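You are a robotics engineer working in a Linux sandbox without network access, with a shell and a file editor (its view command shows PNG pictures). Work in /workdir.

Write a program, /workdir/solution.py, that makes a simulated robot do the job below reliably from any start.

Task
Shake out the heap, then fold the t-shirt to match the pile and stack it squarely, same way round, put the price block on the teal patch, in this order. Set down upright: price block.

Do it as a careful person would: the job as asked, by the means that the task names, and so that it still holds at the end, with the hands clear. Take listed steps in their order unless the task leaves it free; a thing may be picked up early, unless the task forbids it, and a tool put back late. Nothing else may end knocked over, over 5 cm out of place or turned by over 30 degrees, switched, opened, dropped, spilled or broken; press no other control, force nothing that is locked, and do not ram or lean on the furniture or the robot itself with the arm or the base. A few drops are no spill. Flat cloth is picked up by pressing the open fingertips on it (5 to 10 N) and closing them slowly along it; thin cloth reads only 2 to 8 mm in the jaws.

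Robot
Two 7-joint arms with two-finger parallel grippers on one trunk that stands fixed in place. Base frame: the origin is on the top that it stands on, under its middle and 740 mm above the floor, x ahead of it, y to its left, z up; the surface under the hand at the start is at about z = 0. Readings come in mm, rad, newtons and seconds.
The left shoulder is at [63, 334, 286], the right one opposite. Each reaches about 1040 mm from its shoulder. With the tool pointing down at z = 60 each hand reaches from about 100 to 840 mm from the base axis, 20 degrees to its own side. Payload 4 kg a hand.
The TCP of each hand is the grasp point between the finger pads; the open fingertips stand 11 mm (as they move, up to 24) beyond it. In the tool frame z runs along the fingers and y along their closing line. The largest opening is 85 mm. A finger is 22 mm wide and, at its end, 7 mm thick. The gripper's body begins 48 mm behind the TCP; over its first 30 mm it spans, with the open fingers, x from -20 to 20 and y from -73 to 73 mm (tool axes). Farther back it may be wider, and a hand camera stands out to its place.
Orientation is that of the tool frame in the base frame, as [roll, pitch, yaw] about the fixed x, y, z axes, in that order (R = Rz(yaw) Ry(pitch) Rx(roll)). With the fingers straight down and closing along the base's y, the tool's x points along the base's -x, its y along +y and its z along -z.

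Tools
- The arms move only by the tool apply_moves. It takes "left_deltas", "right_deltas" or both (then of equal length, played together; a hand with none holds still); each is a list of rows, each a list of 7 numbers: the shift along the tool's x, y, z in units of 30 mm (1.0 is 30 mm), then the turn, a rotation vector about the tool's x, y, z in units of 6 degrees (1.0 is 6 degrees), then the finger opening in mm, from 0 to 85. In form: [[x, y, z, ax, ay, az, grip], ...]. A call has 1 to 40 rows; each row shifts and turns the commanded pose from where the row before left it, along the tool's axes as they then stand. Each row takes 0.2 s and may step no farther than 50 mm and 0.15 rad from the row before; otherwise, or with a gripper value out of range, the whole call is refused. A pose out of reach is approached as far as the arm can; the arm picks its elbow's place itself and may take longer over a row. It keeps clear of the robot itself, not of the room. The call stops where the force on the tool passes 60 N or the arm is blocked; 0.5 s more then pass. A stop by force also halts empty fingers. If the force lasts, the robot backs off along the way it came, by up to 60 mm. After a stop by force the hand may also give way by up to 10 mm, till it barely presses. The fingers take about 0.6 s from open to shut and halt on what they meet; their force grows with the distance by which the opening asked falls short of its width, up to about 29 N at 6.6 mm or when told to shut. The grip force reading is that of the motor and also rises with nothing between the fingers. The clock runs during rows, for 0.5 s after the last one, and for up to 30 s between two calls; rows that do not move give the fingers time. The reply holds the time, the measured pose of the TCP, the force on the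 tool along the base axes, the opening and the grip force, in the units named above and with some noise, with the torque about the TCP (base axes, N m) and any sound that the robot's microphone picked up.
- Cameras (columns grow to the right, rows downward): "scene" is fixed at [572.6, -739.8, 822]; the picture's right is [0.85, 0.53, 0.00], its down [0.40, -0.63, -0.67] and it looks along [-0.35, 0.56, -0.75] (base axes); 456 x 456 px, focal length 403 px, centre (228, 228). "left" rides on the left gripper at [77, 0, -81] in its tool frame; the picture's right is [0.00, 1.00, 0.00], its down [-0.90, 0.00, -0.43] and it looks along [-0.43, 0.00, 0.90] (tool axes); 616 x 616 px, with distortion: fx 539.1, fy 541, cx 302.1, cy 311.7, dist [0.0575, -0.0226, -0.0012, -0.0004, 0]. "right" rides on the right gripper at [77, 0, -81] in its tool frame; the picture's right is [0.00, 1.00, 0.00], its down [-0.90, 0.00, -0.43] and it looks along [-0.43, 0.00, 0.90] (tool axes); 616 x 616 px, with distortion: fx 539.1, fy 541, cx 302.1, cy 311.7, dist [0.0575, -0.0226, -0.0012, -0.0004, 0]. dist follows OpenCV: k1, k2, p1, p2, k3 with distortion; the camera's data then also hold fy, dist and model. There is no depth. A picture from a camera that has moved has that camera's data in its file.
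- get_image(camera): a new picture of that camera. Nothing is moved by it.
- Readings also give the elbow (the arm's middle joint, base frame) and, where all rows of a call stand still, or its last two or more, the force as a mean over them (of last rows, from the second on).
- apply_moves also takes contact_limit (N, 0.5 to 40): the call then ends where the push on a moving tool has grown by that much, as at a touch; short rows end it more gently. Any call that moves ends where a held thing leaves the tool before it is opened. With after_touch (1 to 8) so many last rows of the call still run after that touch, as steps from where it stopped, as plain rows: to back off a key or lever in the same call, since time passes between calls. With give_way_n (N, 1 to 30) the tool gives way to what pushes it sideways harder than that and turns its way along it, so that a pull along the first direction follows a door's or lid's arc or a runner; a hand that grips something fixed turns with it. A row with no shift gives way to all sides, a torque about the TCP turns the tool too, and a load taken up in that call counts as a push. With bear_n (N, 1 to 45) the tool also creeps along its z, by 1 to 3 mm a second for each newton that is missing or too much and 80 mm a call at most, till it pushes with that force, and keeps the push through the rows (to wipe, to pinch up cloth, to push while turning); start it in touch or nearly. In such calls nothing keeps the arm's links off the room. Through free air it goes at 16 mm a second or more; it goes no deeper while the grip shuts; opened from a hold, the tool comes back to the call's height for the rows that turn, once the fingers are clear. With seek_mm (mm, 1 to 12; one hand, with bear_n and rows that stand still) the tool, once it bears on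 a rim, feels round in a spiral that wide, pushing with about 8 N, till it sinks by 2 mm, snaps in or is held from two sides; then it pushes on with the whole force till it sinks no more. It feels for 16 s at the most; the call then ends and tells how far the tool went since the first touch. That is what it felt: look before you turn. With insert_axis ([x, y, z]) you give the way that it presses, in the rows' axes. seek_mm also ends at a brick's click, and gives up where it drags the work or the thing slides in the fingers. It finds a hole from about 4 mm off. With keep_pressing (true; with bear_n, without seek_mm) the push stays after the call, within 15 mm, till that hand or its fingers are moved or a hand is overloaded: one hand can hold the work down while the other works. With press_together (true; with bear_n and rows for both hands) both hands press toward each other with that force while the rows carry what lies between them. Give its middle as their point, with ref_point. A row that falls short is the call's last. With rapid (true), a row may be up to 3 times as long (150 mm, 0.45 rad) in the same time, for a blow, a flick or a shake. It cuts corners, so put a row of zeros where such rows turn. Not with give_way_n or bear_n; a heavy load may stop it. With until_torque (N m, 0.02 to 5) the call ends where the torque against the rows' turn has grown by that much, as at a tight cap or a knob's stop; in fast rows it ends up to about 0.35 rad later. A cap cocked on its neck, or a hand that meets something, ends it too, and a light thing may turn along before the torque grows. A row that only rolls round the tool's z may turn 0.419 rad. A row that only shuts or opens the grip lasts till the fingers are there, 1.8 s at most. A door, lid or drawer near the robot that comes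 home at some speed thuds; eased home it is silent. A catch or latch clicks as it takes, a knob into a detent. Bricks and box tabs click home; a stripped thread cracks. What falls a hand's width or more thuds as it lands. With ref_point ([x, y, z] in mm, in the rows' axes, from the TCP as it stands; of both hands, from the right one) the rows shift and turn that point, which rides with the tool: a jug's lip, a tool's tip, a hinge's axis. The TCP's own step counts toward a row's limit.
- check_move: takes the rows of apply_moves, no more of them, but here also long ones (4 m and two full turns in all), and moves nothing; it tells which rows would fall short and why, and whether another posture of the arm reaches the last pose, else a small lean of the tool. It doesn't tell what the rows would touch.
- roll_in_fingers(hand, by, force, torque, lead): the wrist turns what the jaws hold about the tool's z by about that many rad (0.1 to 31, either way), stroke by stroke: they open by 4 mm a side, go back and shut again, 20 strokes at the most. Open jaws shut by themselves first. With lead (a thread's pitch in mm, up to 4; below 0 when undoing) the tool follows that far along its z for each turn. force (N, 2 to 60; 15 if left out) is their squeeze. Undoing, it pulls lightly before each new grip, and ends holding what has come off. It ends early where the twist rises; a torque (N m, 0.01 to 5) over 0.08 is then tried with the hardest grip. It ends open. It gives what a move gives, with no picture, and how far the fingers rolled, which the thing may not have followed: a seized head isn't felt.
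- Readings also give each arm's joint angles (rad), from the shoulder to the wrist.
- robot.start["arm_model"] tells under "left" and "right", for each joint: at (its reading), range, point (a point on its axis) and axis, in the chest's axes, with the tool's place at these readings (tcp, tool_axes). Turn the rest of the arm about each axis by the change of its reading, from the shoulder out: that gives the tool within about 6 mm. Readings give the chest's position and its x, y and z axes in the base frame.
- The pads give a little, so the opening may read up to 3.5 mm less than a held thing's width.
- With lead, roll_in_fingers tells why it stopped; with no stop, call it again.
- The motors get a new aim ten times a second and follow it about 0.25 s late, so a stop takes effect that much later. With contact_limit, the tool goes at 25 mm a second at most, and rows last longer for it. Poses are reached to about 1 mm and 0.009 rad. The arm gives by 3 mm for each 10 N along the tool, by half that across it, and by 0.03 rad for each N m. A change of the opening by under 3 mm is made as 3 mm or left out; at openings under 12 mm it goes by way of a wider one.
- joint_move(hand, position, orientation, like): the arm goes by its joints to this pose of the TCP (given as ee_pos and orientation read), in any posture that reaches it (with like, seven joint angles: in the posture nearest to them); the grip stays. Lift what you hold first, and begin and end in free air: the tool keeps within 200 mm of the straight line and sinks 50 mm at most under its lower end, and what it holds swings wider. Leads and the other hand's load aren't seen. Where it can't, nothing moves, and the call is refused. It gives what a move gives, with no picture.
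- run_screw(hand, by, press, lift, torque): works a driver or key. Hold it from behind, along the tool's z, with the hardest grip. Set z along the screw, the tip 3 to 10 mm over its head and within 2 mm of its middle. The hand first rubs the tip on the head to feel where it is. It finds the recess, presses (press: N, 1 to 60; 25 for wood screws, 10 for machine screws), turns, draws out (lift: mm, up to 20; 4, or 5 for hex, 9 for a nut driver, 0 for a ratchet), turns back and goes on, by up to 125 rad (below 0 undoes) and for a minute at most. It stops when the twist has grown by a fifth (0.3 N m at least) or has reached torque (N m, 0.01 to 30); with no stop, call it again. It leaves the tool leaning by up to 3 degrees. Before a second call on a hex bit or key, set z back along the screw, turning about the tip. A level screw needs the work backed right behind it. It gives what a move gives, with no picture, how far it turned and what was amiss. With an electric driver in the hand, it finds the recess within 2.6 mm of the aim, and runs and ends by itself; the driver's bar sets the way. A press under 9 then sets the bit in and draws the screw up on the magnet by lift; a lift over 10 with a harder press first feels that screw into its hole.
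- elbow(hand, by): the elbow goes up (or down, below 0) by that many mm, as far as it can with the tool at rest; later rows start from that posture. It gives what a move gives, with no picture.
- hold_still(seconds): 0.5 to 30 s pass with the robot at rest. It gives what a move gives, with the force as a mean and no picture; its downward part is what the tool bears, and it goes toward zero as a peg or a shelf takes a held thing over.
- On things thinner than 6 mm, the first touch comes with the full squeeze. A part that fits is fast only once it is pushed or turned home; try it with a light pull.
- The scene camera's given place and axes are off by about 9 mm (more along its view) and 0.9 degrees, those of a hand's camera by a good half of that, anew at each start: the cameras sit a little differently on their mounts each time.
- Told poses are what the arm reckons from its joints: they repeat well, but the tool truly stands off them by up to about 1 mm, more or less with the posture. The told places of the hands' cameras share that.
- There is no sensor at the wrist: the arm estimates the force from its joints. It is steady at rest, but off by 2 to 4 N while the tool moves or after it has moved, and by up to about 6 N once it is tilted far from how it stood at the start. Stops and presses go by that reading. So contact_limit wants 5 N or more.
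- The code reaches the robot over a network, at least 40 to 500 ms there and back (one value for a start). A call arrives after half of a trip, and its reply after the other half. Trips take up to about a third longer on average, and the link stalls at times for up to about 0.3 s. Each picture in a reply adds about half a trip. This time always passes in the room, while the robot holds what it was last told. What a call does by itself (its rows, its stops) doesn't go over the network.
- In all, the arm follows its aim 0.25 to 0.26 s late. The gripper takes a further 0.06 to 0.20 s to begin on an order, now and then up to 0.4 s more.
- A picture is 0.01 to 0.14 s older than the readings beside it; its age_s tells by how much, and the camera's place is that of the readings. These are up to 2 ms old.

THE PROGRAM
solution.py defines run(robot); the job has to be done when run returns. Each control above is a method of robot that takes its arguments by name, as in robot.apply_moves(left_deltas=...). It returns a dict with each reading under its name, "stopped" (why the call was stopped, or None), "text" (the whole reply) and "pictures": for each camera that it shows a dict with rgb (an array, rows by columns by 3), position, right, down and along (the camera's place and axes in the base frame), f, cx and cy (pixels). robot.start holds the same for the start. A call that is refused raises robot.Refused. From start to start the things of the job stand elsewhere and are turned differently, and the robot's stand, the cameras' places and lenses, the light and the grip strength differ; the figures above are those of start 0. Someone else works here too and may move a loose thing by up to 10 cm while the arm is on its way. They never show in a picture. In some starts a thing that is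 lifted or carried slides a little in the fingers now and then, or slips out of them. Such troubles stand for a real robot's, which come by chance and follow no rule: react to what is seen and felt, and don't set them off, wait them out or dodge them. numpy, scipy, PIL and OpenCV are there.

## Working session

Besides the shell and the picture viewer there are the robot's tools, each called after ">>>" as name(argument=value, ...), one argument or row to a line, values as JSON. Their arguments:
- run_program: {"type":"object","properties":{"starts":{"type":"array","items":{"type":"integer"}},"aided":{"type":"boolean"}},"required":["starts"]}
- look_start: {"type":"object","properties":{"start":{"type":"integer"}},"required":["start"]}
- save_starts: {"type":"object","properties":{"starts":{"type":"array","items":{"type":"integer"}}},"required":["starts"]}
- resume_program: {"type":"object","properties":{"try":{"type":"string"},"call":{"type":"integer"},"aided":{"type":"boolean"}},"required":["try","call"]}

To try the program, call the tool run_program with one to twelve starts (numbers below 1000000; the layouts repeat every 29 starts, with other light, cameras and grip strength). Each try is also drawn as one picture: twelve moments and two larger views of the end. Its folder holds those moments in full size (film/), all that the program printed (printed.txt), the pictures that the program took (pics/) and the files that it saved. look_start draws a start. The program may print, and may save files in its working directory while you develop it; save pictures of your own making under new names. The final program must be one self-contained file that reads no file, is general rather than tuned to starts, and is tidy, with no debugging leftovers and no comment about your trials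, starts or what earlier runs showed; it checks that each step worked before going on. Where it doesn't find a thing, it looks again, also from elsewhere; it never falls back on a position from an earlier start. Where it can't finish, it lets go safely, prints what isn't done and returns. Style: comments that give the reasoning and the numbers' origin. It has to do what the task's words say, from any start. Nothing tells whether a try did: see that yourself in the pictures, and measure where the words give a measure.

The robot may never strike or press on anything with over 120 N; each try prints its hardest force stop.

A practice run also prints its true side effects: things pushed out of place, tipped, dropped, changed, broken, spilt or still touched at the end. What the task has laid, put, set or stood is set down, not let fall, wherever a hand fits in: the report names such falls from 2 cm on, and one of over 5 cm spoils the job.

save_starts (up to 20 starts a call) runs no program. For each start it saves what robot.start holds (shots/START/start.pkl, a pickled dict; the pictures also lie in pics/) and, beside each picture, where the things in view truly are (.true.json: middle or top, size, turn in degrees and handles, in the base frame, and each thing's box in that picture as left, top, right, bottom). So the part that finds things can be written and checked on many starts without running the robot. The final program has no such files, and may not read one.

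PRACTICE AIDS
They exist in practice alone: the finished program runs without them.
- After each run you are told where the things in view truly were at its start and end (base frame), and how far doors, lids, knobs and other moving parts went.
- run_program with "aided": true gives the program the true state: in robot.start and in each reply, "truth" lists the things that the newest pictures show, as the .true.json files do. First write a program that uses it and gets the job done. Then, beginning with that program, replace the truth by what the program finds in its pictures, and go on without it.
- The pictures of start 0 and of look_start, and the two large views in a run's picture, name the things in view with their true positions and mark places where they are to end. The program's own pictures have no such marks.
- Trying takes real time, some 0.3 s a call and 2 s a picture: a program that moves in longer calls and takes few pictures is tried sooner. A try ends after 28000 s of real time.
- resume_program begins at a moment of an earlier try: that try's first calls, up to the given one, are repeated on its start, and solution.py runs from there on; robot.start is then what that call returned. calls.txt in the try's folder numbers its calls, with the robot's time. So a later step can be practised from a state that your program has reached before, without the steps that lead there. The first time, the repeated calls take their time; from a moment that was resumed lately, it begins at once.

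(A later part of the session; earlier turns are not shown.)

```bash
cd /workdir; wc -l solution.py; awk 'length>120{print FILENAME": "FNR": "length}' solution.py; sed -n 1,330p solution.py
```

```text
1368 solution.py
solution.py: 1038: 123
"""Shake out a t-shirt, fold it like those on the pile, stack it, and set the price block.

1. Survey: the hand cameras find the pile, the teal patch and a free spot, and are calibrated on the patch.
2. Shake out: the shirt is hung from its tips, shaken and laid down until it lies open, face down.
3. Fold: both sides go onto the back, to the pile's width, and the hem goes up to the shoulders.
4. Stack: the packet is turned over onto the pile and measured; if it isn't neat, it is folded again.
5. The price block is set on the patch.

Lengths are mm and angles degrees, in the base frame, unless said otherwise.
"""
import contextlib
import functools
import itertools

import cv2
import numpy as np
from scipy import ndimage, optimize
from scipy.spatial.transform import Rotation

BODY_WIDTH, BODY_LENGTH = 320.0, 415.0  # the flat shirt, from seam to seam and from hem to shoulders


# ---------------------------------------------------------------------------
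# Moving the hands
#
# A pose is [x, y, z, yaw, lean_x, lean_y]. At yaw 0 the fingers close along y
# and the hand's camera is on the robot's side. The lean is the horizontal
# direction toward which the fingers point, times their angle from straight down.
# ---------------------------------------------------------------------------

HANDS = ("left", "right")
OTHER = {"left": "right", "right": "left"}
SHOULDER = {"left": np.array([60.0, 330, 286]), "right": np.array([60.0, -330, 286])}
UPPER_ARM, FOREARM, WRIST_TO_TCP = 421.0, 314.0, 310.0  # from robot.start["arm_model"]
TIP = 24.0  # nearly shut fingertips stand this far beyond the TCP
CAMERA_PLACE = np.array([77.0, 0, -81])
CAMERA_LOOK = np.array([-0.267, 0, 0.964])  # 10 degrees above the picture's middle, clear of the fingers
LEANS = np.array([(a, b) for a in range(-81, 82, 3) for b in range(-81, 82, 3) if np.hypot(a, b) <= 81], float)
# Balls that enclose the wrist's wide housing, the gripper, the cameras and lastly the fingers:
# x, y, z in the tool frame, and radius.
HAND_BALLS = np.array([(0, 0, -308, 68), (0, 0, -245, 48), (0, 0, -190, 48), (0, 0, -140, 46), (0, 0, -95, 43),
                       (0, 40, -55, 26), (0, -40, -55, 26), (78, 0, -88, 29), (55, 0, -165, 46),
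                       (0, 16, -5, 20), (0, -16, -5, 20)], float)
# The post and the arms' feet: x, y, radius and height.
PILLARS = np.array([(0, 0, 35, 2000), (60, 330, 50, 360), (60, -330, 50, 360)], float)


class Trouble(Exception):
    """A step did not go as planned; things have to be looked at afresh."""


class Hopeless(Exception):
    """Trying again is of no use."""


def unit(v):
    v = np.asarray(v, float)
    return v / max(np.linalg.norm(v), 1e-9)


def heading(degrees):
    return np.array([np.cos(np.radians(degrees)), np.sin(np.radians(degrees))])


def bearing(v):
    return float(np.degrees(np.arctan2(v[1], v[0])))


def left_of(v):
    return np.array([-v[1], v[0]])


def shifted(pose, x=0.0, y=0.0, z=0.0):
    return np.array(pose, float) + [x, y, z, 0, 0, 0]


def tool_axes(yaw, leans):
    """The tool's axes as columns, for one lean or for many."""
    leans, (c, s) = np.radians(leans), heading(yaw)
    tilt = Rotation.from_rotvec(np.stack([leans[..., 1], -leans[..., 0], 0 * leans[..., 0]], -1))
    return tilt.as_matrix() @ np.array([[-c, -s, 0], [-s, c, 0], [0, 0, -1]])


def pointing(leans):
    """The fingers' direction, for one lean or for many."""
    leans = np.radians(leans)
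    angle = np.linalg.norm(leans, axis=-1, keepdims=True)
    return np.concatenate([leans * np.sinc(angle / np.pi), -np.cos(angle)], -1)


def arm_angles(wrist):
    """How steeply upper arm and forearm rise (rad) with the elbow up, for a wrist seen from the shoulder."""
    span = np.linalg.norm(wrist, axis=-1)
    rise = np.arcsin(wrist[..., 2] / span)

    def corner(near, far):
        return np.arccos(np.clip((span ** 2 + near ** 2 - far ** 2) / (2 * span * near), -1, 1))

    return rise + corner(UPPER_ARM, FOREARM), rise - corner(FOREARM, UPPER_ARM)


def arm_balls(hand, pose):
    """Balls (x, y, z, radius) that enclose the whole arm; its links are some 100 mm thick."""
    shoulder, wrist = SHOULDER[hand], pose[:3] - WRIST_TO_TCP * pointing(pose[4:])
    upper, _ = arm_angles(wrist - shoulder)
    elbow = shoulder + UPPER_ARM * np.r_[unit((wrist - shoulder)[:2]) * np.cos(upper), np.sin(upper)]
    links = np.vstack([np.linspace(shoulder, elbow, 8), np.linspace(elbow, wrist, 6)])
    return np.vstack([np.c_[links, np.full(len(links), 56.0)],
                      np.c_[pose[:3] + HAND_BALLS[:, :3] @ tool_axes(pose[3], pose[4:]).T, HAND_BALLS[:, 3]]])


def room_between(a, b):
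    return (np.linalg.norm(a[:, None, :3] - b[:, :3], axis=-1) - a[:, None, 3] - b[:, 3]).min()


def gap(poses):
    return room_between(*(arm_balls(hand, poses[hand]) for hand in HANDS))


def best_together(choices, start=None):
    """Of each hand's (cost, pose) choices, the cheapest that leave 25 mm between the arms,
    and 15 mm on the straight way there if the poses to start from are given."""
    choices = {hand: sorted(found, key=lambda choice: choice[0])[:150] for hand, found in choices.items()}
    if len(choices) == 1:
        return {hand: found[0][1] for hand, found in choices.items()}
    rooms = {0: 25}  # by the share of the way that is still to go
    if start is not None:
        rooms.update(dict.fromkeys((0.5, 0.25, 0.75), min(15, gap(start))))

    @functools.cache
    def balls(hand, i, to_go):
        pose = choices[hand][i][1]
        return arm_balls(hand, pose + to_go * (start[hand] - pose) if to_go else pose)

    left, right = choices["left"], choices["right"]
    costs = np.add.outer([cost for cost, _ in left], [cost for cost, _ in right])
    for i, j in zip(*np.unravel_index(np.argsort(costs, axis=None), costs.shape)):
        if all(room_between(balls("left", i, to_go), balls("right", j, to_go)) > room for to_go, room in rooms.items()):
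            return {"left": left[i][1], "right": right[j][1]}
    raise Trouble("the hands cannot come that close together")


class Arms:
    """Finds poses that the arms can take, turns way points into rows and plays them."""

    def __init__(self, robot):
        self.robot = robot
        self.forward = np.array([1.0, 0])  # across the table, away from the wall behind it
        self.pose, self.reading = {}, robot.start  # as last measured
        self.grip = dict.fromkeys(HANDS, 85.0)  # as last ordered
        self._take(robot.start)
        self.rows, self.end = [], dict(self.pose)  # what is queued, and where that ends

    def _take(self, reply):
        self.reading = reply
        for hand in HANDS:
            axes = Rotation.from_euler("xyz", reply[hand + "_orientation"]).as_matrix()
            lean = unit(axes[:2, 2]) * np.degrees(np.arccos(np.clip(-axes[2, 2], -1, 1)))
            yaw = -bearing((tool_axes(0, lean).T @ axes)[:2, 0])
            # The last joint stops where the camera faces the shoulder, so yaws run from -50 to 310.
            self.pose[hand] = np.array([*reply[hand + "_ee_pos"], (yaw + 50) % 360 - 50, *lean])

    def width(self, hand):
        return self.reading[hand + "_gripper_width"]

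    # ----- poses

    def strain(self, hand, places, yaw, leans):
        """By how much (roughly mm) each pose lies outside the arm's easy range, elbow up."""
        axes = tool_axes(yaw, leans)
        fingers = axes[..., 2]
        wrist = places - WRIST_TO_TCP * fingers - SHOULDER[hand]
        span, out = np.linalg.norm(wrist, axis=-1), np.linalg.norm(wrist[..., :2], axis=-1) + 1e-6
        upper, fore = arm_angles(wrist)
        along = (wrist * fingers)[..., :2].sum(-1) / out * np.cos(fore) + fingers[..., 2] * np.sin(fore)
        bend = np.degrees(np.arccos(np.clip(along, -1, 1)))
        roll = yaw - 180 - np.degrees(np.arctan2(wrist[..., 1], wrist[..., 0]))
        # The elbow's range allows a span of 243 to 735 mm; the wrist bends by 117 degrees and rolls by
        # 175. With the upper arm upright two shoulder joints line up, and the elbow drifts sideways.
        over = [span - 712, 258 - span, 4 * (bend - 110), 2 * (np.abs(roll) - 150), 2 * (np.degrees(upper) - 78)]
        # Walls may stand right behind the arms' feet and to the left of them.
        balls = places[..., None, :] + HAND_BALLS[:, :3] @ np.swapaxes(axes, -1, -2)
        radii = HAND_BALLS[:, 3]
        for outward, room in ((-self.forward, 35), (left_of(self.forward), 95)):
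            over.append((balls[..., :2] @ outward + radii).max(-1) - (PILLARS[:, :2] @ outward).max() - room)
        for x, y, radius, height in PILLARS:
            beside = np.hypot(balls[..., 0] - x, balls[..., 1] - y) - radius
            over.append(22 + (radii - np.maximum(beside, balls[..., 2] - height)).max(-1))
        over.append(4 + (radii - balls[..., 2])[..., :-2].max(-1))  # only fingers may reach the table
        return np.maximum(over, 0).sum(0)

    def within_reach(self, hand, pose):
        """The pose with its lean changed as little as the arm needs."""
        pose = np.array(pose, float)
        if self.strain(hand, pose[:3], pose[3], pose[4:]) > 3:
            cost = 3 * self.strain(hand, pose[:3], pose[3], LEANS) + np.linalg.norm(LEANS - pose[4:], axis=1)
            pose[4:] = LEANS[np.argmin(cost)]
        return pose

    def view_pose(self, hand, target, distance, yaw, other):
        """A pose from which the hand's camera looks at the target as steeply as the arm allows,
        clear of the other hand's pose; from less far, if need be."""
        axes = tool_axes(yaw, LEANS)
        look, found = axes @ CAMERA_LOOK, []
        slant = np.degrees(np.arccos(np.clip(-look[:, 2], -1, 1)))
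        for nearer in (0, 30, 60, 100):
            places = target - (distance - nearer) * look - axes @ CAMERA_PLACE
            easy = (self.strain(hand, places, yaw, LEANS) < 3) & (places[:, 2] > 140) & (slant < 55)
            found += [(slant[i] + nearer / 6, np.array([*places[i], yaw, *LEANS[i]])) for i in np.flatnonzero(easy)]
        other = arm_balls(OTHER[hand], other)
        for _, pose in sorted(found, key=lambda choice: choice[0]):
            if room_between(arm_balls(hand, pose), other) > 60:
                return pose
        raise Trouble(f"the {hand} camera cannot get there")

    def tip_poses(self, hand, point, yaw, leans, count, favoured=0.0):
        """The few cheapest (cost, pose) that put the fingertips at the point. Strain weighs most,
        then the degrees from the favoured lean, then those from the present one."""
        places = point - TIP * pointing(leans)
        sizes = np.linalg.norm(leans, axis=1)
        places[:, 2] += 11 * np.sin(np.radians(sizes))  # a leaning finger, 22 mm wide, touches with a corner
        cost = (5 * self.strain(hand, places, yaw, leans) + np.linalg.norm(leans - favoured, axis=1)
                + 0.4 * np.linalg.norm(leans - self.end[hand][4:], axis=1))
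        return [(cost[i], np.array([*places[i], yaw, *leans[i]])) for i in np.argsort(cost)[:count]]

    def pinch_poses(self, hand, point, closing, strictness):
        """Choices for closing along a line. The tool may lean only about that line, or one fingertip
        would stay in the air; where that won't do, the line is turned."""
        found = []
        for yaw in range(60, 261, 8):
            off_line = abs((yaw - bearing(closing)) % 180 - 90)
            found += [(cost + strictness * off_line + 0.15 * abs(yaw - 135), pose) for cost, pose in
                      self.tip_poses(hand, point, yaw, np.arange(-48.0, 49, 4)[:, None] * heading(yaw), 10)]
        return found

    # ----- moves

    def to(self, goals, grip=None, step=48.0, turn=8.0, exact=False):
        """Queue a straight move; a row takes 0.2 s and may go 50 mm and 8.6 degrees.
        Unless exact, the tools lean on the way as the arms need."""
        grip = {} if grip is None else {hand: grip for hand in goals}

        def eased(poses):
            return poses if exact else {hand: self.within_reach(hand, pose) for hand, pose in poses.items()}

        def between(a, b):
            count = max([1] + [int(np.ceil(max(np.linalg.norm(b[h][:3] - a[h][:3]) / step,
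                                               np.linalg.norm(b[h][3:] - a[h][3:]) / turn))) for h in b])
            return [{h: a[h] + (b[h] - a[h]) * i / count for h in b} for i in range(1, count + 1)]

        rows, last = [], dict(self.end)
        for station in between(last, eased(goals)) if goals else ():
            for poses in between(last, eased(station)):
                if gap({**last, **poses}) < min(8, gap(last) - 2):
                    raise Trouble("the arms would meet")
                last = {**last, **poses}
                rows.append((last, grip, set(goals)))
        self.rows, self.end = self.rows + rows, last
        return self

    def fingers(self, hands, *openings):
        """Queue one row for each opening, with the hands at rest."""
        for opening in openings:
            self.rows.append((self.end, {hand: opening for hand in hands}, set(hands)))
        return self

    def forget(self):
        self.rows, self.end = [], dict(self.pose)

    def play(self, guarded=False, **options):
        """Run what is queued. Unless guarded, a stop or a pose not reached is trouble."""
        rows, calls = self.rows, int(np.ceil(len(self.rows) / 40))  # a call takes 40 rows
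        for k in range(calls):
            part = rows[k * len(rows) // calls:(k + 1) * len(rows) // calls]
            hands = set().union(*(row[2] for row in part))
            stopped = self._call(part, hands, options)["stopped"]
            if stopped and (not guarded or "left the tool" in stopped):
                raise Trouble(stopped)
            if stopped:
                break
            for hand in hands:
                if not guarded and np.linalg.norm(self.pose[hand][:3] - part[-1][0][hand][:3]) > 20:
                    raise Trouble(f"the {hand} hand fell short")

    def _call(self, part, hands, options):
        deltas, most = {}, 3 if options.get("rapid") else 1
        for hand in hands:
            pose, deltas[hand] = self.pose[hand], []
            place, axes = pose[:3], tool_axes(pose[3], pose[4:])
            for poses, grip, _ in part:
                pose, self.grip[hand] = poses[hand], float(grip.get(hand, self.grip[hand]))
                # Capped at a row's limits, in case the hand stands a little off the plan.
                shift = axes.T @ (pose[:3] - place)
                shift *= min(1, 49.5 * most / max(np.linalg.norm(shift), 1e-9))
                turn = Rotation.from_matrix(axes.T @ tool_axes(pose[3], pose[4:])).as_rotvec()
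                turn *= min(1, 0.148 * most / max(np.linalg.norm(turn), 1e-9))
                place, axes = place + axes @ shift, axes @ Rotation.from_rotvec(turn).as_matrix()
                deltas[hand].append([*(shift / 30).tolist(), *(np.degrees(turn) / 6).tolist(), self.grip[hand]])
        return self._order("apply_moves", **{hand + "_deltas": d for hand, d in deltas.items()}, **options)

    def _order(self, control, **arguments):
        try:
            self._take(getattr(self.robot, control)(**arguments))
        except self.robot.Refused as refusal:
            raise Trouble(f"{control} was refused: {refusal}") from None
        finally:
            self.forget()
        return self.reading

    def swing(self, hand, pose):
        """Go by the joints, into the plain elbow-up posture that the rows are planned for."""
        pose, side = self.within_reach(hand, pose), 1 if hand == "right" else -1
        azimuth = bearing(pose[:3] - WRIST_TO_TCP * pointing(pose[4:]) - SHOULDER[hand])
        like = np.radians([side * azimuth, 25, 0, 75, 0, 75, side * (pose[3] - azimuth - 180)])
        angles = Rotation.from_matrix(tool_axes(pose[3], pose[4:])).as_euler("xyz")
        self._order("joint_move", hand=hand, position=pose[:3].tolist(),
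                    orientation=angles.tolist(), like=like.tolist())

    def raise_elbows(self):
        """Over many moves an elbow sinks sideways, toward a wall or the other arm."""
        for hand in HANDS:
            wrist = self.pose[hand][:3] - WRIST_TO_TCP * pointing(self.pose[hand][4:]) - SHOULDER[hand]
            elbow = np.array(self.reading[hand + "_elbow"]) - SHOULDER[hand]
            sunk = UPPER_ARM * np.sin(arm_angles(wrist)[0]) - elbow[2]
            if abs(elbow[:2] @ left_of(unit(wrist[:2]))) > 45 and sunk > 10:
                self._order("elbow", hand=hand, by=float(sunk))


# ---------------------------------------------------------------------------
# Seeing
```

```bash
cd /workdir; sed -n 330,720p solution.py
```

```text
# Seeing
#
# Pictures are redrawn as maps of a level plane: rows run along x, columns along y.
# ---------------------------------------------------------------------------

CELL = 2.0
MAP_CORNER, MAP_SHAPE = np.array([-160.0, -1060.0]), (560, 860)
MAP_XY = MAP_CORNER + CELL * np.moveaxis(np.indices(MAP_SHAPE), 0, -1)


def project(picture, points):
    offset = np.asarray(points, float) - picture["position"]
    depth = np.maximum(offset @ picture["along"], 1e-3)
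    x, y = offset @ picture["right"] / depth, offset @ picture["down"] / depth
    k1, k2, p1, p2, _ = picture.get("dist", (0, 0, 0, 0, 0))
    r2 = np.minimum(x * x + y * y, 1.2)  # the lens model only holds within the picture
    gain = 1 + k1 * r2 + k2 * r2 * r2
    x, y = (x * gain + 2 * p1 * x * y + p2 * (r2 + 2 * x * x),
            y * gain + p1 * (r2 + 2 * y * y) + 2 * p2 * x * y)
    return np.stack([picture["cx"] + picture["f"] * x,
                     picture["cy"] + picture.get("fy", picture["f"]) * y], -1)


def disc(radius):
    size = 2 * int(round(radius / CELL)) + 1
    return cv2.getStructuringElement(cv2.MORPH_ELLIPSE, (size, size))


def morph(mask, operation, radius):
    return cv2.morphologyEx(mask.astype(np.uint8), operation, disc(radius)) > 0


def distance_to(mask):
    return np.minimum(cv2.distanceTransform((~mask).astype(np.uint8), cv2.DIST_L2, 5), 1000) * CELL


def grown(mask, radius):
    return distance_to(mask) <= radius


def blobs(mask, least_area):
    """The connected parts of at least that many square mm, the largest first."""
    count, labels, stats, _ = cv2.connectedComponentsWithStats(mask.astype(np.uint8))
    order = 1 + np.argsort(-stats[1:count, cv2.CC_STAT_AREA])
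    return [labels == i for i in order if stats[i, cv2.CC_STAT_AREA] * CELL ** 2 >= least_area]


def area(mask):
    return np.count_nonzero(mask) * CELL ** 2


def middle(mask):
    return MAP_XY[mask].mean(0)


def outline(mask):
    contours, _ = cv2.findContours(mask.astype(np.uint8), cv2.RETR_EXTERNAL, cv2.CHAIN_APPROX_NONE)
    return MAP_CORNER + CELL * max(contours, key=len)[:, 0, ::-1]


def polygon(corners):
    mask = np.zeros(MAP_SHAPE, np.uint8)
    cv2.fillPoly(mask, [np.round((np.asarray(corners) - MAP_CORNER) / CELL)[:, ::-1].astype(np.int32)], 1)
    return mask > 0


def value_at(layer, points):
    index = np.round((np.asarray(points) - MAP_CORNER) / CELL).astype(int)
    return layer[np.clip(index[..., 0], 0, MAP_SHAPE[0] - 1), np.clip(index[..., 1], 0, MAP_SHAPE[1] - 1)]


class View:
    """One picture as a map at a height, with its colours told apart.

    Colours are the logarithms of red/green and green/blue, less those of the grey table in the
    same camera, which takes out light and colour cast. In these terms the shirts are
    (0.15, 0.65), the floor (0.2, 0.22), the board (0.31, 0.25), the price block (0.25, 0.35)
    and teal (-0.64, 0)."""

    def __init__(self, picture, grey=None, height=4.0):
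        self.picture, self.height = picture, height
        pixels = project(picture, np.dstack([MAP_XY, np.full(MAP_SHAPE, height)])).astype(np.float32)
        rgb = picture["rgb"].astype(np.float32)
        clear = np.ones(rgb.shape[:2], np.uint8)
        if "dist" in picture:  # the hand's own fingers are the dark parts low in the picture
            dark = rgb.max(2) < 0.55 * np.percentile(rgb[..., 1], 70)
            dark[:int(0.57 * len(dark))] = False
            dark = cv2.morphologyEx(dark.astype(np.uint8), cv2.MORPH_OPEN, np.ones((7, 7), np.uint8))
            _, labels = cv2.connectedComponents(dark)
            for label in set(labels[-1]) - {0}:
                hull = cv2.convexHull(cv2.findNonZero((labels == label).astype(np.uint8)))
                cv2.fillPoly(clear, [hull], 0)
            clear = cv2.erode(clear, np.ones((9, 9), np.uint8))
        self.seen = cv2.remap(clear, pixels[..., 0], pixels[..., 1], cv2.INTER_NEAREST) > 0
        self.rgb = cv2.remap(cv2.GaussianBlur(rgb, (0, 0), 0.7), pixels[..., 0], pixels[..., 1], cv2.INTER_LINEAR)
        logs = np.log(self.rgb + 4)
        colour = logs[..., :2] - logs[..., 1:]
        self.light = logs[..., 1]
        self.grey = self._table_colour(colour) if grey is None else grey
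        red, yellow = np.moveaxis(colour - self.grey, -1, 0)
        self.table = self.seen & (np.hypot(red, yellow) < 0.11) & (self.rgb[..., 1] > 55)
        self.yellow = self.seen & (yellow > 0.3) & (yellow - 1.5 * red > 0.23) & (red > -0.2)
        self.teal = self.seen & (red < -0.3) & (self.rgb[..., 1] > 45)
        self.wood, self.yellowness = self.seen & ~self.yellow & (red > 0.13), yellow

    def _table_colour(self, colour):
        """The commonest pale colour within reach in front of the robot."""
        near = self.seen & (MAP_XY[..., 0] > 110) & (MAP_XY[..., 0] < 520) & (np.abs(MAP_XY[..., 1] + 100) < 600)
        pale = colour[near & (np.abs(colour - 0.1) < 0.25).all(-1) & (self.rgb[..., 1] > 70)]
        if len(pale) < 500:
            raise Trouble("the table is not in the picture")
        grey = np.median(pale, 0)
        for radius in (0.2, 0.1, 0.06):
            close = np.linalg.norm(pale - grey, axis=1) < radius
            grey = np.median(pale[close], 0) if close.any() else grey
        return grey

    def whole(self, shape):
        """Whether no part of the shape is cut off by the picture's edge or a finger."""
        return area(grown(shape, 5) & ~self.seen) < 40

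    def shadows(self, radius):
        """By what share lines narrower than twice this radius are darker than what lies beside them."""
        ungrained = cv2.GaussianBlur(self.light, (0, 0), 0.3 + radius / 20)
        return cv2.morphologyEx(ungrained, cv2.MORPH_BLACKHAT, disc(radius))

    def covered_by(self, corners, top):
        """The part of the map that a thing with this ground plan and height hides."""
        camera = self.picture["position"]
        raised = camera[:2] + (corners - camera[:2]) * (camera[2] - self.height) / (camera[2] - top)
        return polygon(cv2.convexHull(np.vstack([corners, raised]).astype(np.float32))[:, 0])

    def garments(self, leave_out=False):
        """Yellow things the size of a shirt, with their prints filled in."""
        cloth = morph(self.yellow & np.logical_not(leave_out), cv2.MORPH_OPEN, 2)
        printed = self.teal & grown(cloth, 25)
        found = []
        for part in blobs(morph(cloth, cv2.MORPH_CLOSE, 2), 4000):
            hull = polygon(cv2.convexHull(outline(part).astype(np.float32))[:, 0])
            part = morph(part | (printed & hull), cv2.MORPH_CLOSE, 4)
            found.append(ndimage.binary_fill_holes(part))
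        return found


def find_hem(shape, light):
    """The two hem corners if the hem lies out in the open: a straight edge of the body's width,
    with straight sides square to it. Its stitching tells it from a fold."""
    points = outline(shape)
    corners = cv2.approxPolyDP(points.astype(np.float32), 9, True)[:, 0]
    inside = cv2.distanceTransform(shape.astype(np.uint8), cv2.DIST_L2, 5) * CELL
    outside = cv2.distanceTransform((~shape).astype(np.uint8), cv2.DIST_L2, 5) * CELL
    off_edge = np.maximum(inside, outside) - CELL
    best = None
    for a, b in itertools.permutations(corners, 2):
        length, along = np.linalg.norm(b - a), unit(b - a)
        inward = left_of(along)
        if not 0.84 * BODY_WIDTH < length < 1.06 * BODY_WIDTH or (middle(shape) - a) @ inward < 70:
            continue
        hem = a + np.linspace(0.03, 0.97, 40)[:, None] * (b - a)
        misfit = [value_at(off_edge, hem).max()]
        for corner in (a, b):
            misfit.append(min(value_at(off_edge, corner + np.linspace(10, 110, 12)[:, None]
                                       * heading(bearing(inward) + skew)).max() for skew in range(-15, 16, 5)))
        if misfit[0] > 16 or max(misfit[1:]) > 12:  # more than the waviness of a loosely laid edge
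            continue
        cost = sum(misfit) + 0.1 * abs(length - BODY_WIDTH) - 250 * stitching(inside, light, hem, inward)
        if best is None or cost < best[0]:
            best = cost, a, b
    return None if best is None else (best[1].astype(float), best[2].astype(float))


def stitching(inside, light, edge, inward):
    """How much darker than its surroundings the darkest line 10 to 24 mm within an edge is."""
    band = edge[4:-4, None] + np.arange(-12.0, 50, CELL)[:, None] * inward
    band = np.array([band + k * CELL * left_of(inward) for k in range(-2, 3)])
    depth, shade = value_at(inside, band), value_at(light, band)
    profile = np.array([np.median(shade[np.abs(depth - d) <= 1]) if (np.abs(depth - d) <= 1).any() else np.nan
                        for d in range(6, 32, 2)])
    return float(np.nan_to_num(np.nanmedian(profile) - np.nanmin(profile[2:10])))


def tip_of(shape, direction_score, inset=16.0):
    """Where to pinch the end of the cloth that scores highest, and the line across it."""
    points = outline(shape)
    end = points[np.argmax(direction_score(points))]
    distance = np.linalg.norm(MAP_XY - end, axis=-1)
    outward = unit(end - middle(shape & (distance < 60)))
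    near = shape & (distance < 1.7 * inset)
    return middle(near), left_of(outward)


def rectangle(shape):
    """Middle, direction of the long side, length and width."""
    centre, (a, b), angle = cv2.minAreaRect(outline(shape).astype(np.float32))
    return np.array(centre), heading(angle if a >= b else angle + 90), max(a, b), min(a, b)


def box(centre, along, length, width):
    return np.array([centre + i * length / 2 * along + j * width / 2 * left_of(along)
                     for i, j in ((1, 1), (-1, 1), (-1, -1), (1, -1))])


def find_pile(view):
    """Middle, direction from the collar to the fold, length and width of the top shirt:
    a full rectangle of about half the shirt's length, with the print showing."""
    for shape in view.garments():
        centre, along, length, width = rectangle(shape)
        printed = shape & view.teal
        if (view.whole(shape) and 190 < length < 265 and 150 < width < 215
                and area(shape) > 0.87 * length * width and area(printed) > 1000):
            # The chest print lies in the half away from the collar.
            return centre, along * np.sign((middle(printed) - centre) @ along), length, width
    return None


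def find_print(view, shape):
    """Where the teal part of the chest print lies, and the way from there to its brown part."""
    teal = morph(shape & view.teal, cv2.MORPH_OPEN, 2)
    brown = shape & ~view.yellow & ~grown(teal, 5) & grown(teal, 75) & (distance_to(~shape) > 5)
    for part in blobs(morph(brown, cv2.MORPH_OPEN, 2), 300):
        return middle(teal), bearing(middle(part) - middle(teal))
    return None


def find_patch(view):
    """Middle and long direction of the one teal thing that is a plain rectangle, 80 x 50 mm."""
    for shape in blobs(morph(view.teal, cv2.MORPH_OPEN, 2), 2500):
        _, along, length, width = rectangle(shape)
        if view.whole(shape) and 65 < length < 95 and 40 < width < 62 and area(shape) > 0.88 * length * width:
            return middle(shape), along
    return None


def find_block(view):
    """Middle, long direction and width of the block's top, 50 x 26 mm; from aside a flank shows too."""
    # Glare may pale the top to the board's hue, but that is less than half as bright.
    bright = view.light > np.percentile(view.light[view.seen], 70) - 0.45
    for tinted in (bright & (view.yellowness > 0.22), view.yellowness > 0.28):
        for shape in blobs(morph(view.wood & tinted, cv2.MORPH_OPEN, 4), 800):
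            centre, along, length, width = rectangle(shape)
            if not (42 < length < 72 and 19 < width < 46 and area(shape) > 0.75 * length * width):
                continue
            around = grown(shape, 10) & ~shape  # neither a floor board nor the brown part of a print
            if view.whole(shape) and area(around & (view.yellow | view.wood & bright)) < 0.4 * area(around):
                return centre, along, width
    return None


def remounted(picture, error):
    """The picture with its camera shifted and turned, in its own axes, by the mount's error."""
    axes = np.column_stack([picture[name] for name in ("right", "down", "along")])
    right, down, along = (axes @ Rotation.from_rotvec(np.radians(error[3:])).as_matrix()).T
    return {**picture, "position": picture["position"] + axes @ error[:3],
            "right": right, "down": down, "along": along}


def mount_error(sightings, height):
    """The error that makes all sightings of one point agree, given (picture, apparent place)."""
    def misfit(error):
        places = []
        for picture, place in sightings:
            true, ray = remounted(picture, error), np.array([*place, height]) - picture["position"]
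            ray = sum(true[name] * (ray @ picture[name]) for name in ("right", "down", "along"))
            places.append((true["position"] + ray * (height - true["position"][2]) / ray[2])[:2])
        # A sighting is good to about 1 mm; mounts are off by about 6 mm and half a degree.
        return np.r_[(places - np.mean(places, 0)).ravel(), error[:3] / 6, error[3:] / 0.5]

    return optimize.least_squares(misfit, np.zeros(6), loss="soft_l1", f_scale=2).x


def furthest(shape, direction, among=lambda points: True):
    """The point of the outline that lies furthest in a direction."""
    points = outline(shape)
    return points[np.argmax(np.where(among(points), points @ direction, -np.inf))]


class Body:
    """The spread shirt's own axes: up from the middle of the hem, and across to the left."""

    def __init__(self, shape, a, b):
        self.shape, self.width = shape, 0.0
        self.origin, self.up = (a + b) / 2, unit(left_of(b - a))
        for _ in range(2):  # the hem's corners may be curled, so go by the straight sides
            up, across = self.own(outline(shape)).T
            side, hem = (up > 50) & (up < 220) & (np.abs(across) > 100), (up < 50) & (np.abs(across) < 110)
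            if min((side & (across > 0)).sum(), (side & (across < 0)).sum(), hem.sum()) < 30:
                break
            slope, left, right = np.linalg.lstsq(np.c_[up, across > 0, across < 0][side], across[side], rcond=None)[0]
            self.origin, self.width = self.place(np.median(up[hem]), (left + right) / 2), left - right
            self.up = unit(self.up + slope * left_of(self.up))
        up, across = self.own(outline(shape)).T
        self.length = up[np.abs(across) < 100].max(initial=0)

    def own(self, points):
        return (points - self.origin) @ np.array([self.up, left_of(self.up)]).T

    def place(self, up, across):
        return self.origin + up * self.up + across * left_of(self.up)

    def wearers_left(self, view):
        """1 if the shirt lies face down, else -1. With the hem far and the shoulders flopped over
        the print, one can only try the way that keeps the arms uncrossed."""
        face_up = area(self.shape & view.teal) > 600 or (self.up[0] < -0.5 and not self.is_whole())
        return -1 if face_up else 1

    def hem_grips(self, view):
        """The hem's corners for the left and the right hand, so that the shirt comes to lie face down."""
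        left = self.wearers_left(view) * left_of(self.up)
        return [(furthest(self.shape, outward - self.up, lambda points: self.own(points)[:, 0] < 130)
                 + 10 * self.up - 17 * outward, self.up) for outward in (left, -left)]

    def left_sleeve(self, view):
        """Shaken out afresh from this tip, the shirt ends face down."""
        return tip_of(self.shape, lambda points: points @ (self.wearers_left(view) * left_of(self.up) + 0.6 * self.up))

    def is_whole(self):
        return (0.8 < self.width / BODY_WIDTH < 1.1 and self.length > 0.87 * BODY_LENGTH
                and area(self.shape) > 0.75 * BODY_WIDTH * BODY_LENGTH)

    def lies_open(self, view):
        """Square to the robot within 14 degrees, face down, at its full size and without a pleat."""
        up, across = np.moveaxis(self.own(MAP_XY), -1, 0)
        back = self.shape & (up > 40) & (up < 385) & (np.abs(across) < 105)  # clear of all seams
        return (self.up[0] > 0.97 and self.width > 0.945 * BODY_WIDTH and self.length > 0.98 * BODY_LENGTH
                and area(self.shape) > 0.93 * BODY_WIDTH * BODY_LENGTH and area(self.shape & view.teal) < 600
                and area(back & (view.shadows(14) > 0.25)) < 200)  # a mere ripple's shadow is paler

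    def sleeve_flopped(self, view, side):
        """Whether a sleeve lies doubled back on top. It then reaches out some 210 mm instead of 250, and
        shows its cuff's shadows. One that is tucked under is plain, and comes free as it is folded."""
        up, across = np.moveaxis(self.own(MAP_XY), -1, 0)
        reach = (side * across[self.shape]).max()
        end = self.shape & (up > 240) & (side * across > reach - 52) & (distance_to(~self.shape) > 17)
        return reach < 190 or (reach < 222 and end.any() and np.percentile(view.shadows(8)[end], 75) > 0.045)
# ---------------------------------------------------------------------------
# The job
# ---------------------------------------------------------------------------

PILE_TOP, BOARD_TOP, BLOCK_TOP = 46.0, 6.0, 34.0  # heights; the pile is two shirts on the board
PILE_RIM = 38.0  # the height at which the pile's top shirt is widest
PINCH_OPENING = 36.0  # gathers enough cloth to hold, yet leaves only a small pucker
PINCH_FORCE = 7.0  # N; flat cloth wants 5 to 10
LEAST_CLOTH = 0.8  # empty jaws read 0, a pinch of cloth 2 mm or more
CLEAR = 125.0  # a TCP this high keeps the fingertips above the heap, the pile and the block
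# Where the left camera looks for a thing that is not where it was first sought.
LOOKOUTS = [(350, 80), (450, -50), (450, 230), (250, 250), (250, -50), (250, 420)]
# The same for the loose shirt, as steps ahead of the pile and to its left.
SHIRT_LOOKOUTS = [(-50, -620), (50, -380), (150, -650), (-200, -620), (-150, -300), (100, -150)]


def hands_at(centre, forward, half):
    """A point for each hand, this far to its own side of the centre."""
    return {"left": centre + half * left_of(forward), "right": centre - half * left_of(forward)}


class Job:
    def __init__(self, robot):
        self.robot, self.arms = robot, Arms(robot)
        self.grey = {}  # the table's colour in each camera
        self.mount = {hand: np.zeros(6) for hand in HANDS}  # how each camera sits off its told place
        self.patch = self.pile = self.pile_print = None  # as their finders return them
        self.spot = self.edge = None  # where the hem's middle is to lie, and the x of the table's edge beyond
        self.shirt_at, self.been_on_pile = None, False
        self.rounds_left = 54  # of shaking out, for all attempts together; one takes about eight

    # ----- looking

    def rest(self, hand):
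        """Where a hand waits: the left one ahead of its shoulder, the right one beyond the work."""
        forward = self.arms.forward
        if hand == "left":
            return np.array([*(SHOULDER[hand][:2] + 370 * forward), 330, 150 + bearing(forward), 0, 0])
        place = SHOULDER[hand][:2] + 370 * forward if self.spot is None else self.spot + [230, -330]
        return np.array([*place, 330, 150, 0, 0])

    def travel(self, goals, opening=85.0):
        """Move empty hands through free air: together if they can, else one after the other."""
        arms = self.arms
        arms.to({h: shifted(arms.end[h], z=CLEAR - arms.end[h][2]) for h in goals if arms.end[h][2] < CLEAR - 10})
        try:
            arms.to(goals, opening).play()
        except Trouble:
            for hand, pose in goals.items():
                try:
                    arms.to({hand: pose}, opening).play()
                except Trouble:
                    arms.swing(hand, pose)
        arms.raise_elbows()

    def look(self, hand, target, distance=620.0, height=4.0, yaw=None):
        """Look down at the target, with the other hand out of the way."""
```

```bash
cd /workdir; sed -n 720,1060p solution.py
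```

```text
        """Look down at the target, with the other hand out of the way."""
        yaw = {"left": 130.0, "right": 165.0}[hand] if yaw is None else yaw
        aside = self.arms.within_reach(OTHER[hand], self.rest(OTHER[hand]))
        self.travel({OTHER[hand]: aside,
                     hand: self.arms.view_pose(hand, np.array([*target, height]), distance, yaw, aside)})
        return self.snap(hand, height)

    def snap(self, hand, height):
        picture = self.robot.get_image(camera=hand)["pictures"][hand]
        view = View(remounted(picture, self.mount[hand]), self.grey.get(hand), height)
        self.grey.setdefault(hand, view.grey)
        return view

    def seek(self, finder, what, height, first, distance):
        for target in [first] + LOOKOUTS:
            try:
                found = finder(self.look("left", target, distance, height))
            except Trouble:
                continue
            if found is not None:
                return found
        raise Trouble(f"the {what} is not to be seen")

    def loose_cloth(self, view):
        return view.garments(view.covered_by(self.around_pile(13), PILE_TOP + 4))

    def around_pile(self, margin):
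        centre, along, length, width = self.pile
        return box(centre, along, length + 2 * margin, width + 2 * margin)

    def find_shirt(self, distance=660.0):
        """The loose shirt's shape, from a picture that shows all of it if there is such a one."""
        centre, along = self.pile[:2]
        targets = [self.shirt_at] + [centre + a * along + b * left_of(along) for a, b in SHIRT_LOOKOUTS]
        best, closer_looks = None, 0
        while targets:
            target = targets.pop(0)
            try:
                view = self.look("right", target + [0.09 * distance, 0], distance)  # the picture ends sooner ahead
            except Trouble:
                continue
            shapes = self.loose_cloth(view)
            if shapes:
                best, cells = (shapes[0], view), MAP_XY[shapes[0]]
                self.shirt_at = (cells.min(0) + cells.max(0)) / 2
                off_aim = np.linalg.norm(self.shirt_at - target)
                if off_aim < (130 if view.whole(shapes[0]) else 25) or closer_looks == 2:
                    break
                targets, closer_looks = [self.shirt_at], closer_looks + 1
        if best is None:
            raise Trouble("the shirt is not to be seen")
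        return best

    # ----- getting to know the table

    def survey(self):
        """The arms start in all sorts of postures, and the pile tells how the table stands."""
        arms = self.arms
        arms.swing("left", arms.view_pose("left", np.array([*LOOKOUTS[0], 0]), 620, 130, arms.pose["right"]))
        pile = find_pile(self.snap("left", PILE_RIM))
        if pile is not None:
            arms.forward = pile[1]
        arms.swing("right", self.rest("right"))
        patch, _ = self.seek(find_patch, "teal patch", BOARD_TOP, LOOKOUTS[0] if pile is None else pile[0], 620)
        self.calibrate("left", patch)
        self.patch = self.seek(find_patch, "teal patch", BOARD_TOP, patch, 420)
        self.pile = self.seek(find_pile, "pile", PILE_RIM, patch - 130 * arms.forward, 480)
        arms.forward = self.pile[1]
        self.calibrate("right", patch)
        self.choose_spot()

    def calibrate(self, hand, patch):
        """Sight the patch from near and far, from two sides and in several parts of the picture."""
        sightings = []
        for yaw, distance, aside in ((110, 560, 150), (110, 560, -150), (110, 300, 0),
                                     (230, 300, 0), (230, 560, -150), (230, 560, 150)):
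            try:
                view = self.look(hand, patch + aside * heading(yaw + 90), distance, BOARD_TOP, yaw)
            except Trouble:
                continue
            found = find_patch(view)
            if found:
                sightings.append((view.picture, found[0]))
        if len(sightings) >= 3:
            self.mount[hand] = mount_error(sightings, BOARD_TOP)

    def choose_spot(self):
        """Find where the spread shirt fits, its hem toward the robot and near to both arms."""
        free, seen = np.zeros(MAP_SHAPE, bool), np.zeros(MAP_SHAPE, bool)
        centre, along = self.pile[:2]
        for step in (250, 560):
            self.shirt_at = centre + 50 * along - step * left_of(along)
            view = self.look("right", self.shirt_at, 660)
            free, seen = free | view.table, seen | view.seen
            for shape in self.loose_cloth(view)[:1]:
                free, self.shirt_at = free | grown(shape, 8), middle(shape)
        free = morph(free, cv2.MORPH_CLOSE, 6)
        # With its sleeves the shirt needs 540 mm across. Lying on the board or the pile is worse than
        # overhanging the table's edge, and the hem can be no nearer than x = 136 for the arms' feet.
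        near_pile = grown(polygon(self.around_pile(0)), 125)
        total = cv2.integral(np.where(free, 0, np.where(seen, 1, 0.2)) * np.where(near_pile, 4, 1)) * CELL ** 2
        best = None
        for x, y in itertools.product(range(136, 400, 4), range(-560, -40, 4)):
            corners = np.array([[x - 10, y - 270], [x + BODY_LENGTH - 10, y + 270]])
            (i0, j0), (i1, j1) = ((corners - MAP_CORNER) / CELL).astype(int)
            cost = (total[i1, j1] - total[i0, j1] - total[i1, j0] + total[i0, j0]) / 100 + 0.4 * (abs(x - 230) - y)
            if best is None or cost < best[0]:
                best = cost, np.array([x, y], float)
        self.spot = best[1]
        ahead, lanes = self.spot[0] + np.arange(200.0, 500, CELL), self.spot[1] + np.arange(-150.0, 151, 30)
        self.edge = ahead[0] + CELL * np.median(value_at(free, np.stack(np.meshgrid(ahead, lanes), -1)).sum(1))

    # ----- handling cloth

    def pinch(self, grips, strictness=0.25, height=0.0, opening=PINCH_OPENING):
        """Press the open fingertips on the cloth and close them slowly along it.
        A grip is a point and the line along which to close, which matters little at a tip."""
        arms = self.arms
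        poses = best_together({hand: arms.pinch_poses(hand, np.array([*point, height]), closing, strictness)
                               for hand, (point, closing) in grips.items()})
        aside = {hand: self.rest(hand) for hand in HANDS if hand not in grips}
        above = {hand: shifted(pose, z=CLEAR - TIP) for hand, pose in poses.items()}
        self.travel({**aside, **dict(sorted(above.items(), reverse=True))}, opening)
        arms.to(above, opening, exact=True)
        arms.to({h: shifted(pose, z=4) for h, pose in poses.items()}, step=30, exact=True).play()
        arms.fingers(poses, *np.linspace(opening, 0, int(round(opening / 12)) + 1), 0)
        arms.play(guarded=True, bear_n=PINCH_FORCE)

    def pinch_edge(self, grips, inward, strictness, height=0.0, opening=PINCH_OPENING):
        """A hand that misses tries again farther in. Returns the grips that held."""
        for _ in range(3):
            self.pinch(grips, strictness, height, opening)
            missed = [hand for hand in grips if self.arms.width(hand) < LEAST_CLOTH]
            if not missed:
                return grips
            self.release(grips)
            grips = {hand: (point + inward * (hand in missed), closing) for hand, (point, closing) in grips.items()}
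        raise Trouble("the fingers get no hold of the cloth")

    def check_hold(self, hands):
        for hand in hands:
            if self.arms.width(hand) < LEAST_CLOTH:
                raise Trouble(f"the {hand} hand holds no cloth")

    def held_at(self, hand):
        pose = self.arms.end[hand]
        return pose[:3] + TIP * pointing(pose[4:])

    def carry(self, points, z, step=48.0, lean=0.0):
        """Queue a move that brings each hand's fingertips to its point, at this height.
        Two hands turn with the line between them."""
        arms, both = self.arms, len(points) == 2
        start = {hand: self.held_at(hand) for hand in points}
        way = {hand: np.array([*point, z]) - start[hand] for hand, point in points.items()}
        legs = int(max(np.linalg.norm(leg) for leg in way.values()) // (3 * step)) + 1
        for leg in range(1, legs + 1):
            tips, turn = {hand: start[hand] + way[hand] * leg / legs for hand in points}, 0.0
            if both:
                turn = bearing(tips["left"] - tips["right"]) - bearing(self.held_at("left") - self.held_at("right"))
            yaws = {hand: np.clip(arms.end[hand][3] + (turn + 180) % 360 - 180, 55, 290) for hand in points}
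            leans = LEANS[(LEANS % 6 == 0).all(1)] if both else LEANS
            choices = {hand: arms.tip_poses(hand, tips[hand], yaws[hand], leans, 150, lean) for hand in points}
            arms.to(best_together(choices, arms.end), step=step, exact=both)

    def release(self, hands, wipe=None, loose=14, lean=0.0):
        """Let go and lift the hands. Given a way to wipe, the fingers first lay the pinched edge flat;
        they then open only once they are up, or a finger would poke into the hem."""
        arms = self.arms
        if wipe is not None:
            arms.fingers(hands, loose, loose, loose)
            self.carry({hand: self.held_at(hand)[:2] + wipe for hand in hands},
                       min(self.held_at(hand)[2] for hand in hands), 12, lean)
            arms.play(guarded=True)  # next to an arm's foot the wipe may have to end early
        if wipe is None or min(arms.grip[hand] for hand in hands) < 14:
            arms.fingers(hands, 15, PINCH_OPENING, PINCH_OPENING)
        arms.to({hand: shifted(arms.end[hand], z=30) for hand in hands}, step=15, exact=True)
        if wipe is not None:
            arms.fingers(hands, 50, 50, 50)
        self.carry({hand: self.held_at(hand)[:2] for hand in hands}, max(self.held_at(hand)[2] for hand in hands) + 70)
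        arms.play()

    def shake(self, hands):
        """Toward the robot and back, since the arms are near the end of their reach."""
        arms = self.arms
        rest = {hand: arms.end[hand] for hand in hands}
        for swing in (-80, 0) * 3:
            arms.to({hand: shifted(pose, x=swing) for hand, pose in rest.items()}, step=140, turn=20, exact=True)
        arms.play(guarded=True, rapid=True)
        self.check_hold(hands)

    def let_go(self):
        """Lay whatever cloth is still held on the bare table, open the hands and lift them."""
        arms = self.arms
        arms.forget()
        holding = [hand for hand in HANDS if arms.grip[hand] == 0 and arms.width(hand) >= LEAST_CLOTH]
        for hand in HANDS:
            if hand not in holding and (arms.pose[hand][2] < CLEAR - 10 or arms.grip[hand] == 0):
                self.try_to(self.release, [hand])
        if holding and max(self.held_at(hand)[2] for hand in holding) > 30:
            self.try_to(self.lay_down, holding)
        if holding:
            self.try_to(self.release, holding)

    def try_to(self, step, *arguments):
        try:
            step(*arguments)
        except Trouble:
            self.arms.forget()

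    def lay_down(self, holding):
        """Lift the cloth clear of the pile and trail it onto the free spot."""
        self.shirt_at = self.spot + [200, 0]
        places = np.array([self.held_at(hand) for hand in holding])
        lanes = places[:, 1] - places[:, 1].mean() + self.spot[1] + 100 * (holding == ["left"])
        z = max(places[:, 2].max(), 330)
        self.travel({hand: self.rest(hand) for hand in HANDS if hand not in holding})
        self.carry({hand: place[:2] for hand, place in zip(holding, places)}, z)
        for ahead, z in ((290, z), (60, 8)):
            self.carry({hand: np.array([self.spot[0] + ahead, y]) for hand, y in zip(holding, lanes)}, z)
        self.arms.play()

    # ----- shaking out

    def shake_out(self):
        """Bring the shirt to lie open, face down, with its hem toward the robot.

        Hung from one tip, the shirt's lowest point is the tip diagonally opposite. Held by these two
        and drawn over the table, it shows a third. Held by two neighbouring tips it shows the hem,
        and by the hem's corners it is spread out."""
        held = []  # where the points last held were laid down
        by_tips, by_hem, raked = 0, 0, 0  # rounds running of each kind
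        while self.rounds_left:
            self.rounds_left -= 1
            try:
                try:
                    shape, view = self.find_shirt()
                except Trouble:
                    if not self.been_on_pile:
                        raise
                    held, by_tips, by_hem = self.take_off_pile(), 1, 0
                    continue
                body = self.find_body(shape, view, held, by_hem > 0)
                by_tips, by_hem = (by_tips + 1, 0) if body is None else (0, by_hem + 1)
                if body is None and held and by_tips < 7:
                    held = self.spread(*self.next_tips(shape & (MAP_XY[..., 0] < self.edge), held, by_tips))
                elif body is None:
                    held, by_tips = self.hang_from(self.heap_tip()), 1
                elif body.lies_open(view):
                    flopped = [side for side in (1, -1) if body.sleeve_flopped(view, side)]
                    if not flopped or raked == 2:
                        return body
                    by_hem, raked = 1, raked + 1
                    for side in flopped:
                        self.rake_sleeve(body, side)
                else:
                    raked = 0
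                    # A tuck that gets caught in the pinches stays, so the hem is only taken twice running.
                    left, right = body.hem_grips(view)
                    if by_hem < 3 and left[0][1] > right[0][1] - 120:  # else the arms would cross
                        held = self.spread(left, right, hem=True)
                    else:
                        held, by_tips, by_hem = self.hang_from(body.left_sleeve(view)), 1, 0
            except Trouble:
                self.let_go()
                held = []
        raise Hopeless("the shirt would not lie open")

    @staticmethod
    def find_body(shape, view, held, by_hem):
        hem = find_hem(shape, view.light)
        if hem is not None and Body(shape, *hem).width < 1.1 * BODY_WIDTH:
            return Body(shape, *hem)
        # A rolled hem is hard to see, but the hands may just have laid it.
        if len(held) == 2 and (by_hem or abs(np.linalg.norm(held[0] - held[1]) - 0.87 * BODY_WIDTH) < 45):
            body = Body(shape, *held)
            return body if body.is_whole() else None
        return None

    def heap_tip(self):
        """The tip that stands out most, on the side toward the pile. Raised folds seem to shift
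        between two views, and so drop out of what the views have in common."""
        toward = unit(self.pile[0] - self.shirt_at)
        aside = self.look("right", self.shirt_at + 130 * toward, 660)
        shape, _ = self.find_shirt(480)
        for other in self.loose_cloth(aside)[:1]:
            common = blobs(shape & (other | ~aside.seen), 0.7 * area(shape))
            shape = common[0] if common else shape
        off_core = np.minimum(distance_to(morph(shape, cv2.MORPH_OPEN, 45)), 200)
        by_pile = grown(polygon(self.around_pile(0)), 70)  # no room there for the hand
        return tip_of(shape, lambda p: value_at(off_core, p) + 0.8 * p @ toward - 1000 * value_at(by_pile, p))

    @staticmethod
    def next_tips(shape, held, by_tips):
        """The grips for the left and the right hand, given the one or two points last held."""
        left = tip_of(shape, lambda p: p[:, 1] - 0.5 * np.abs(p[:, 0] - held[0][0]))
        if len(held) == 1:
            return left, tip_of(shape, lambda p: np.linalg.norm(p - held[0], axis=1))
        right = tip_of(shape, lambda p: -p[:, 1] - 0.5 * np.abs(p[:, 0] - held[1][0]))
        x, y = (held[0] + held[1]) / 2
        far_left, far_right = (tip_of(shape, lambda p: p[:, 0] + side * 0.6 * p[:, 1]) for side in (1, -1))
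        if by_tips > 3 and min(far_left[0][0], far_right[0][0]) > x + 180 and far_left[0][1] - far_right[0][1] > 240:
            return far_left, far_right
        # The far tip goes with the held tip across from it; once with the other, to break a cycle.
        far = tip_of(shape, lambda p: p[:, 0] + 0.35 * np.abs(p[:, 1] - y))
        return (left, far) if (far[0][1] < y) == (by_tips != 5) else (far, right)

    def hang_from(self, grip):
        self.pinch({"right": grip})
        self.check_hold(["right"])
        return self.lay_out()

    def take_off_pile(self):
        """Held by the front of its collar, the packet falls open. The fingers stay within the pile's
        outline, so that they cannot catch the shirt below."""
        centre, along = self.pile[:2]
        grip = centre - 72 * along + 30 * left_of(along), along
        self.pinch_edge({"right": grip}, 25 * along, 0.8, PILE_TOP + 12, 60)
        # Up first, so as not to drag the pile along, then in a curve well ahead of the right shoulder.
        for place, z in ((centre - 40 * left_of(along), PILE_TOP + 200), (centre + 70 * along - 140 * left_of(along), 490),
                         (self.spot + [340, 100], 520), (self.spot + [340, -100], 520)):
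            self.carry({"right": place}, z)
        self.arms.play()
        self.check_hold(["right"])
        return self.lay_out()

    def lay_out(self):
        """Shake the shirt by the one tip that is held and lay it out to the left, that tip first."""
        end, held = self.spot + [190, 220], self.held_at("right")
        start = end - [0, 560]  # the shirt's diagonal
        self.carry({"right": 0.7 * held[:2] + 0.3 * start}, max(held[2], 180))
        self.carry({"right": start + [40, 0]}, 520)
        self.arms.play()
        self.shake(["right"])
        for back, z in ((330, 240), (120, 60), (0, 5)):
            self.carry({"right": end - [0, back]}, z)
        self.release(["right"])
        self.shirt_at = self.spot + [190, 0]
        return [end]

    def spread(self, left, right, hem=False):
        """Shake the shirt between both hands and draw it over the table's edge toward the robot,
```

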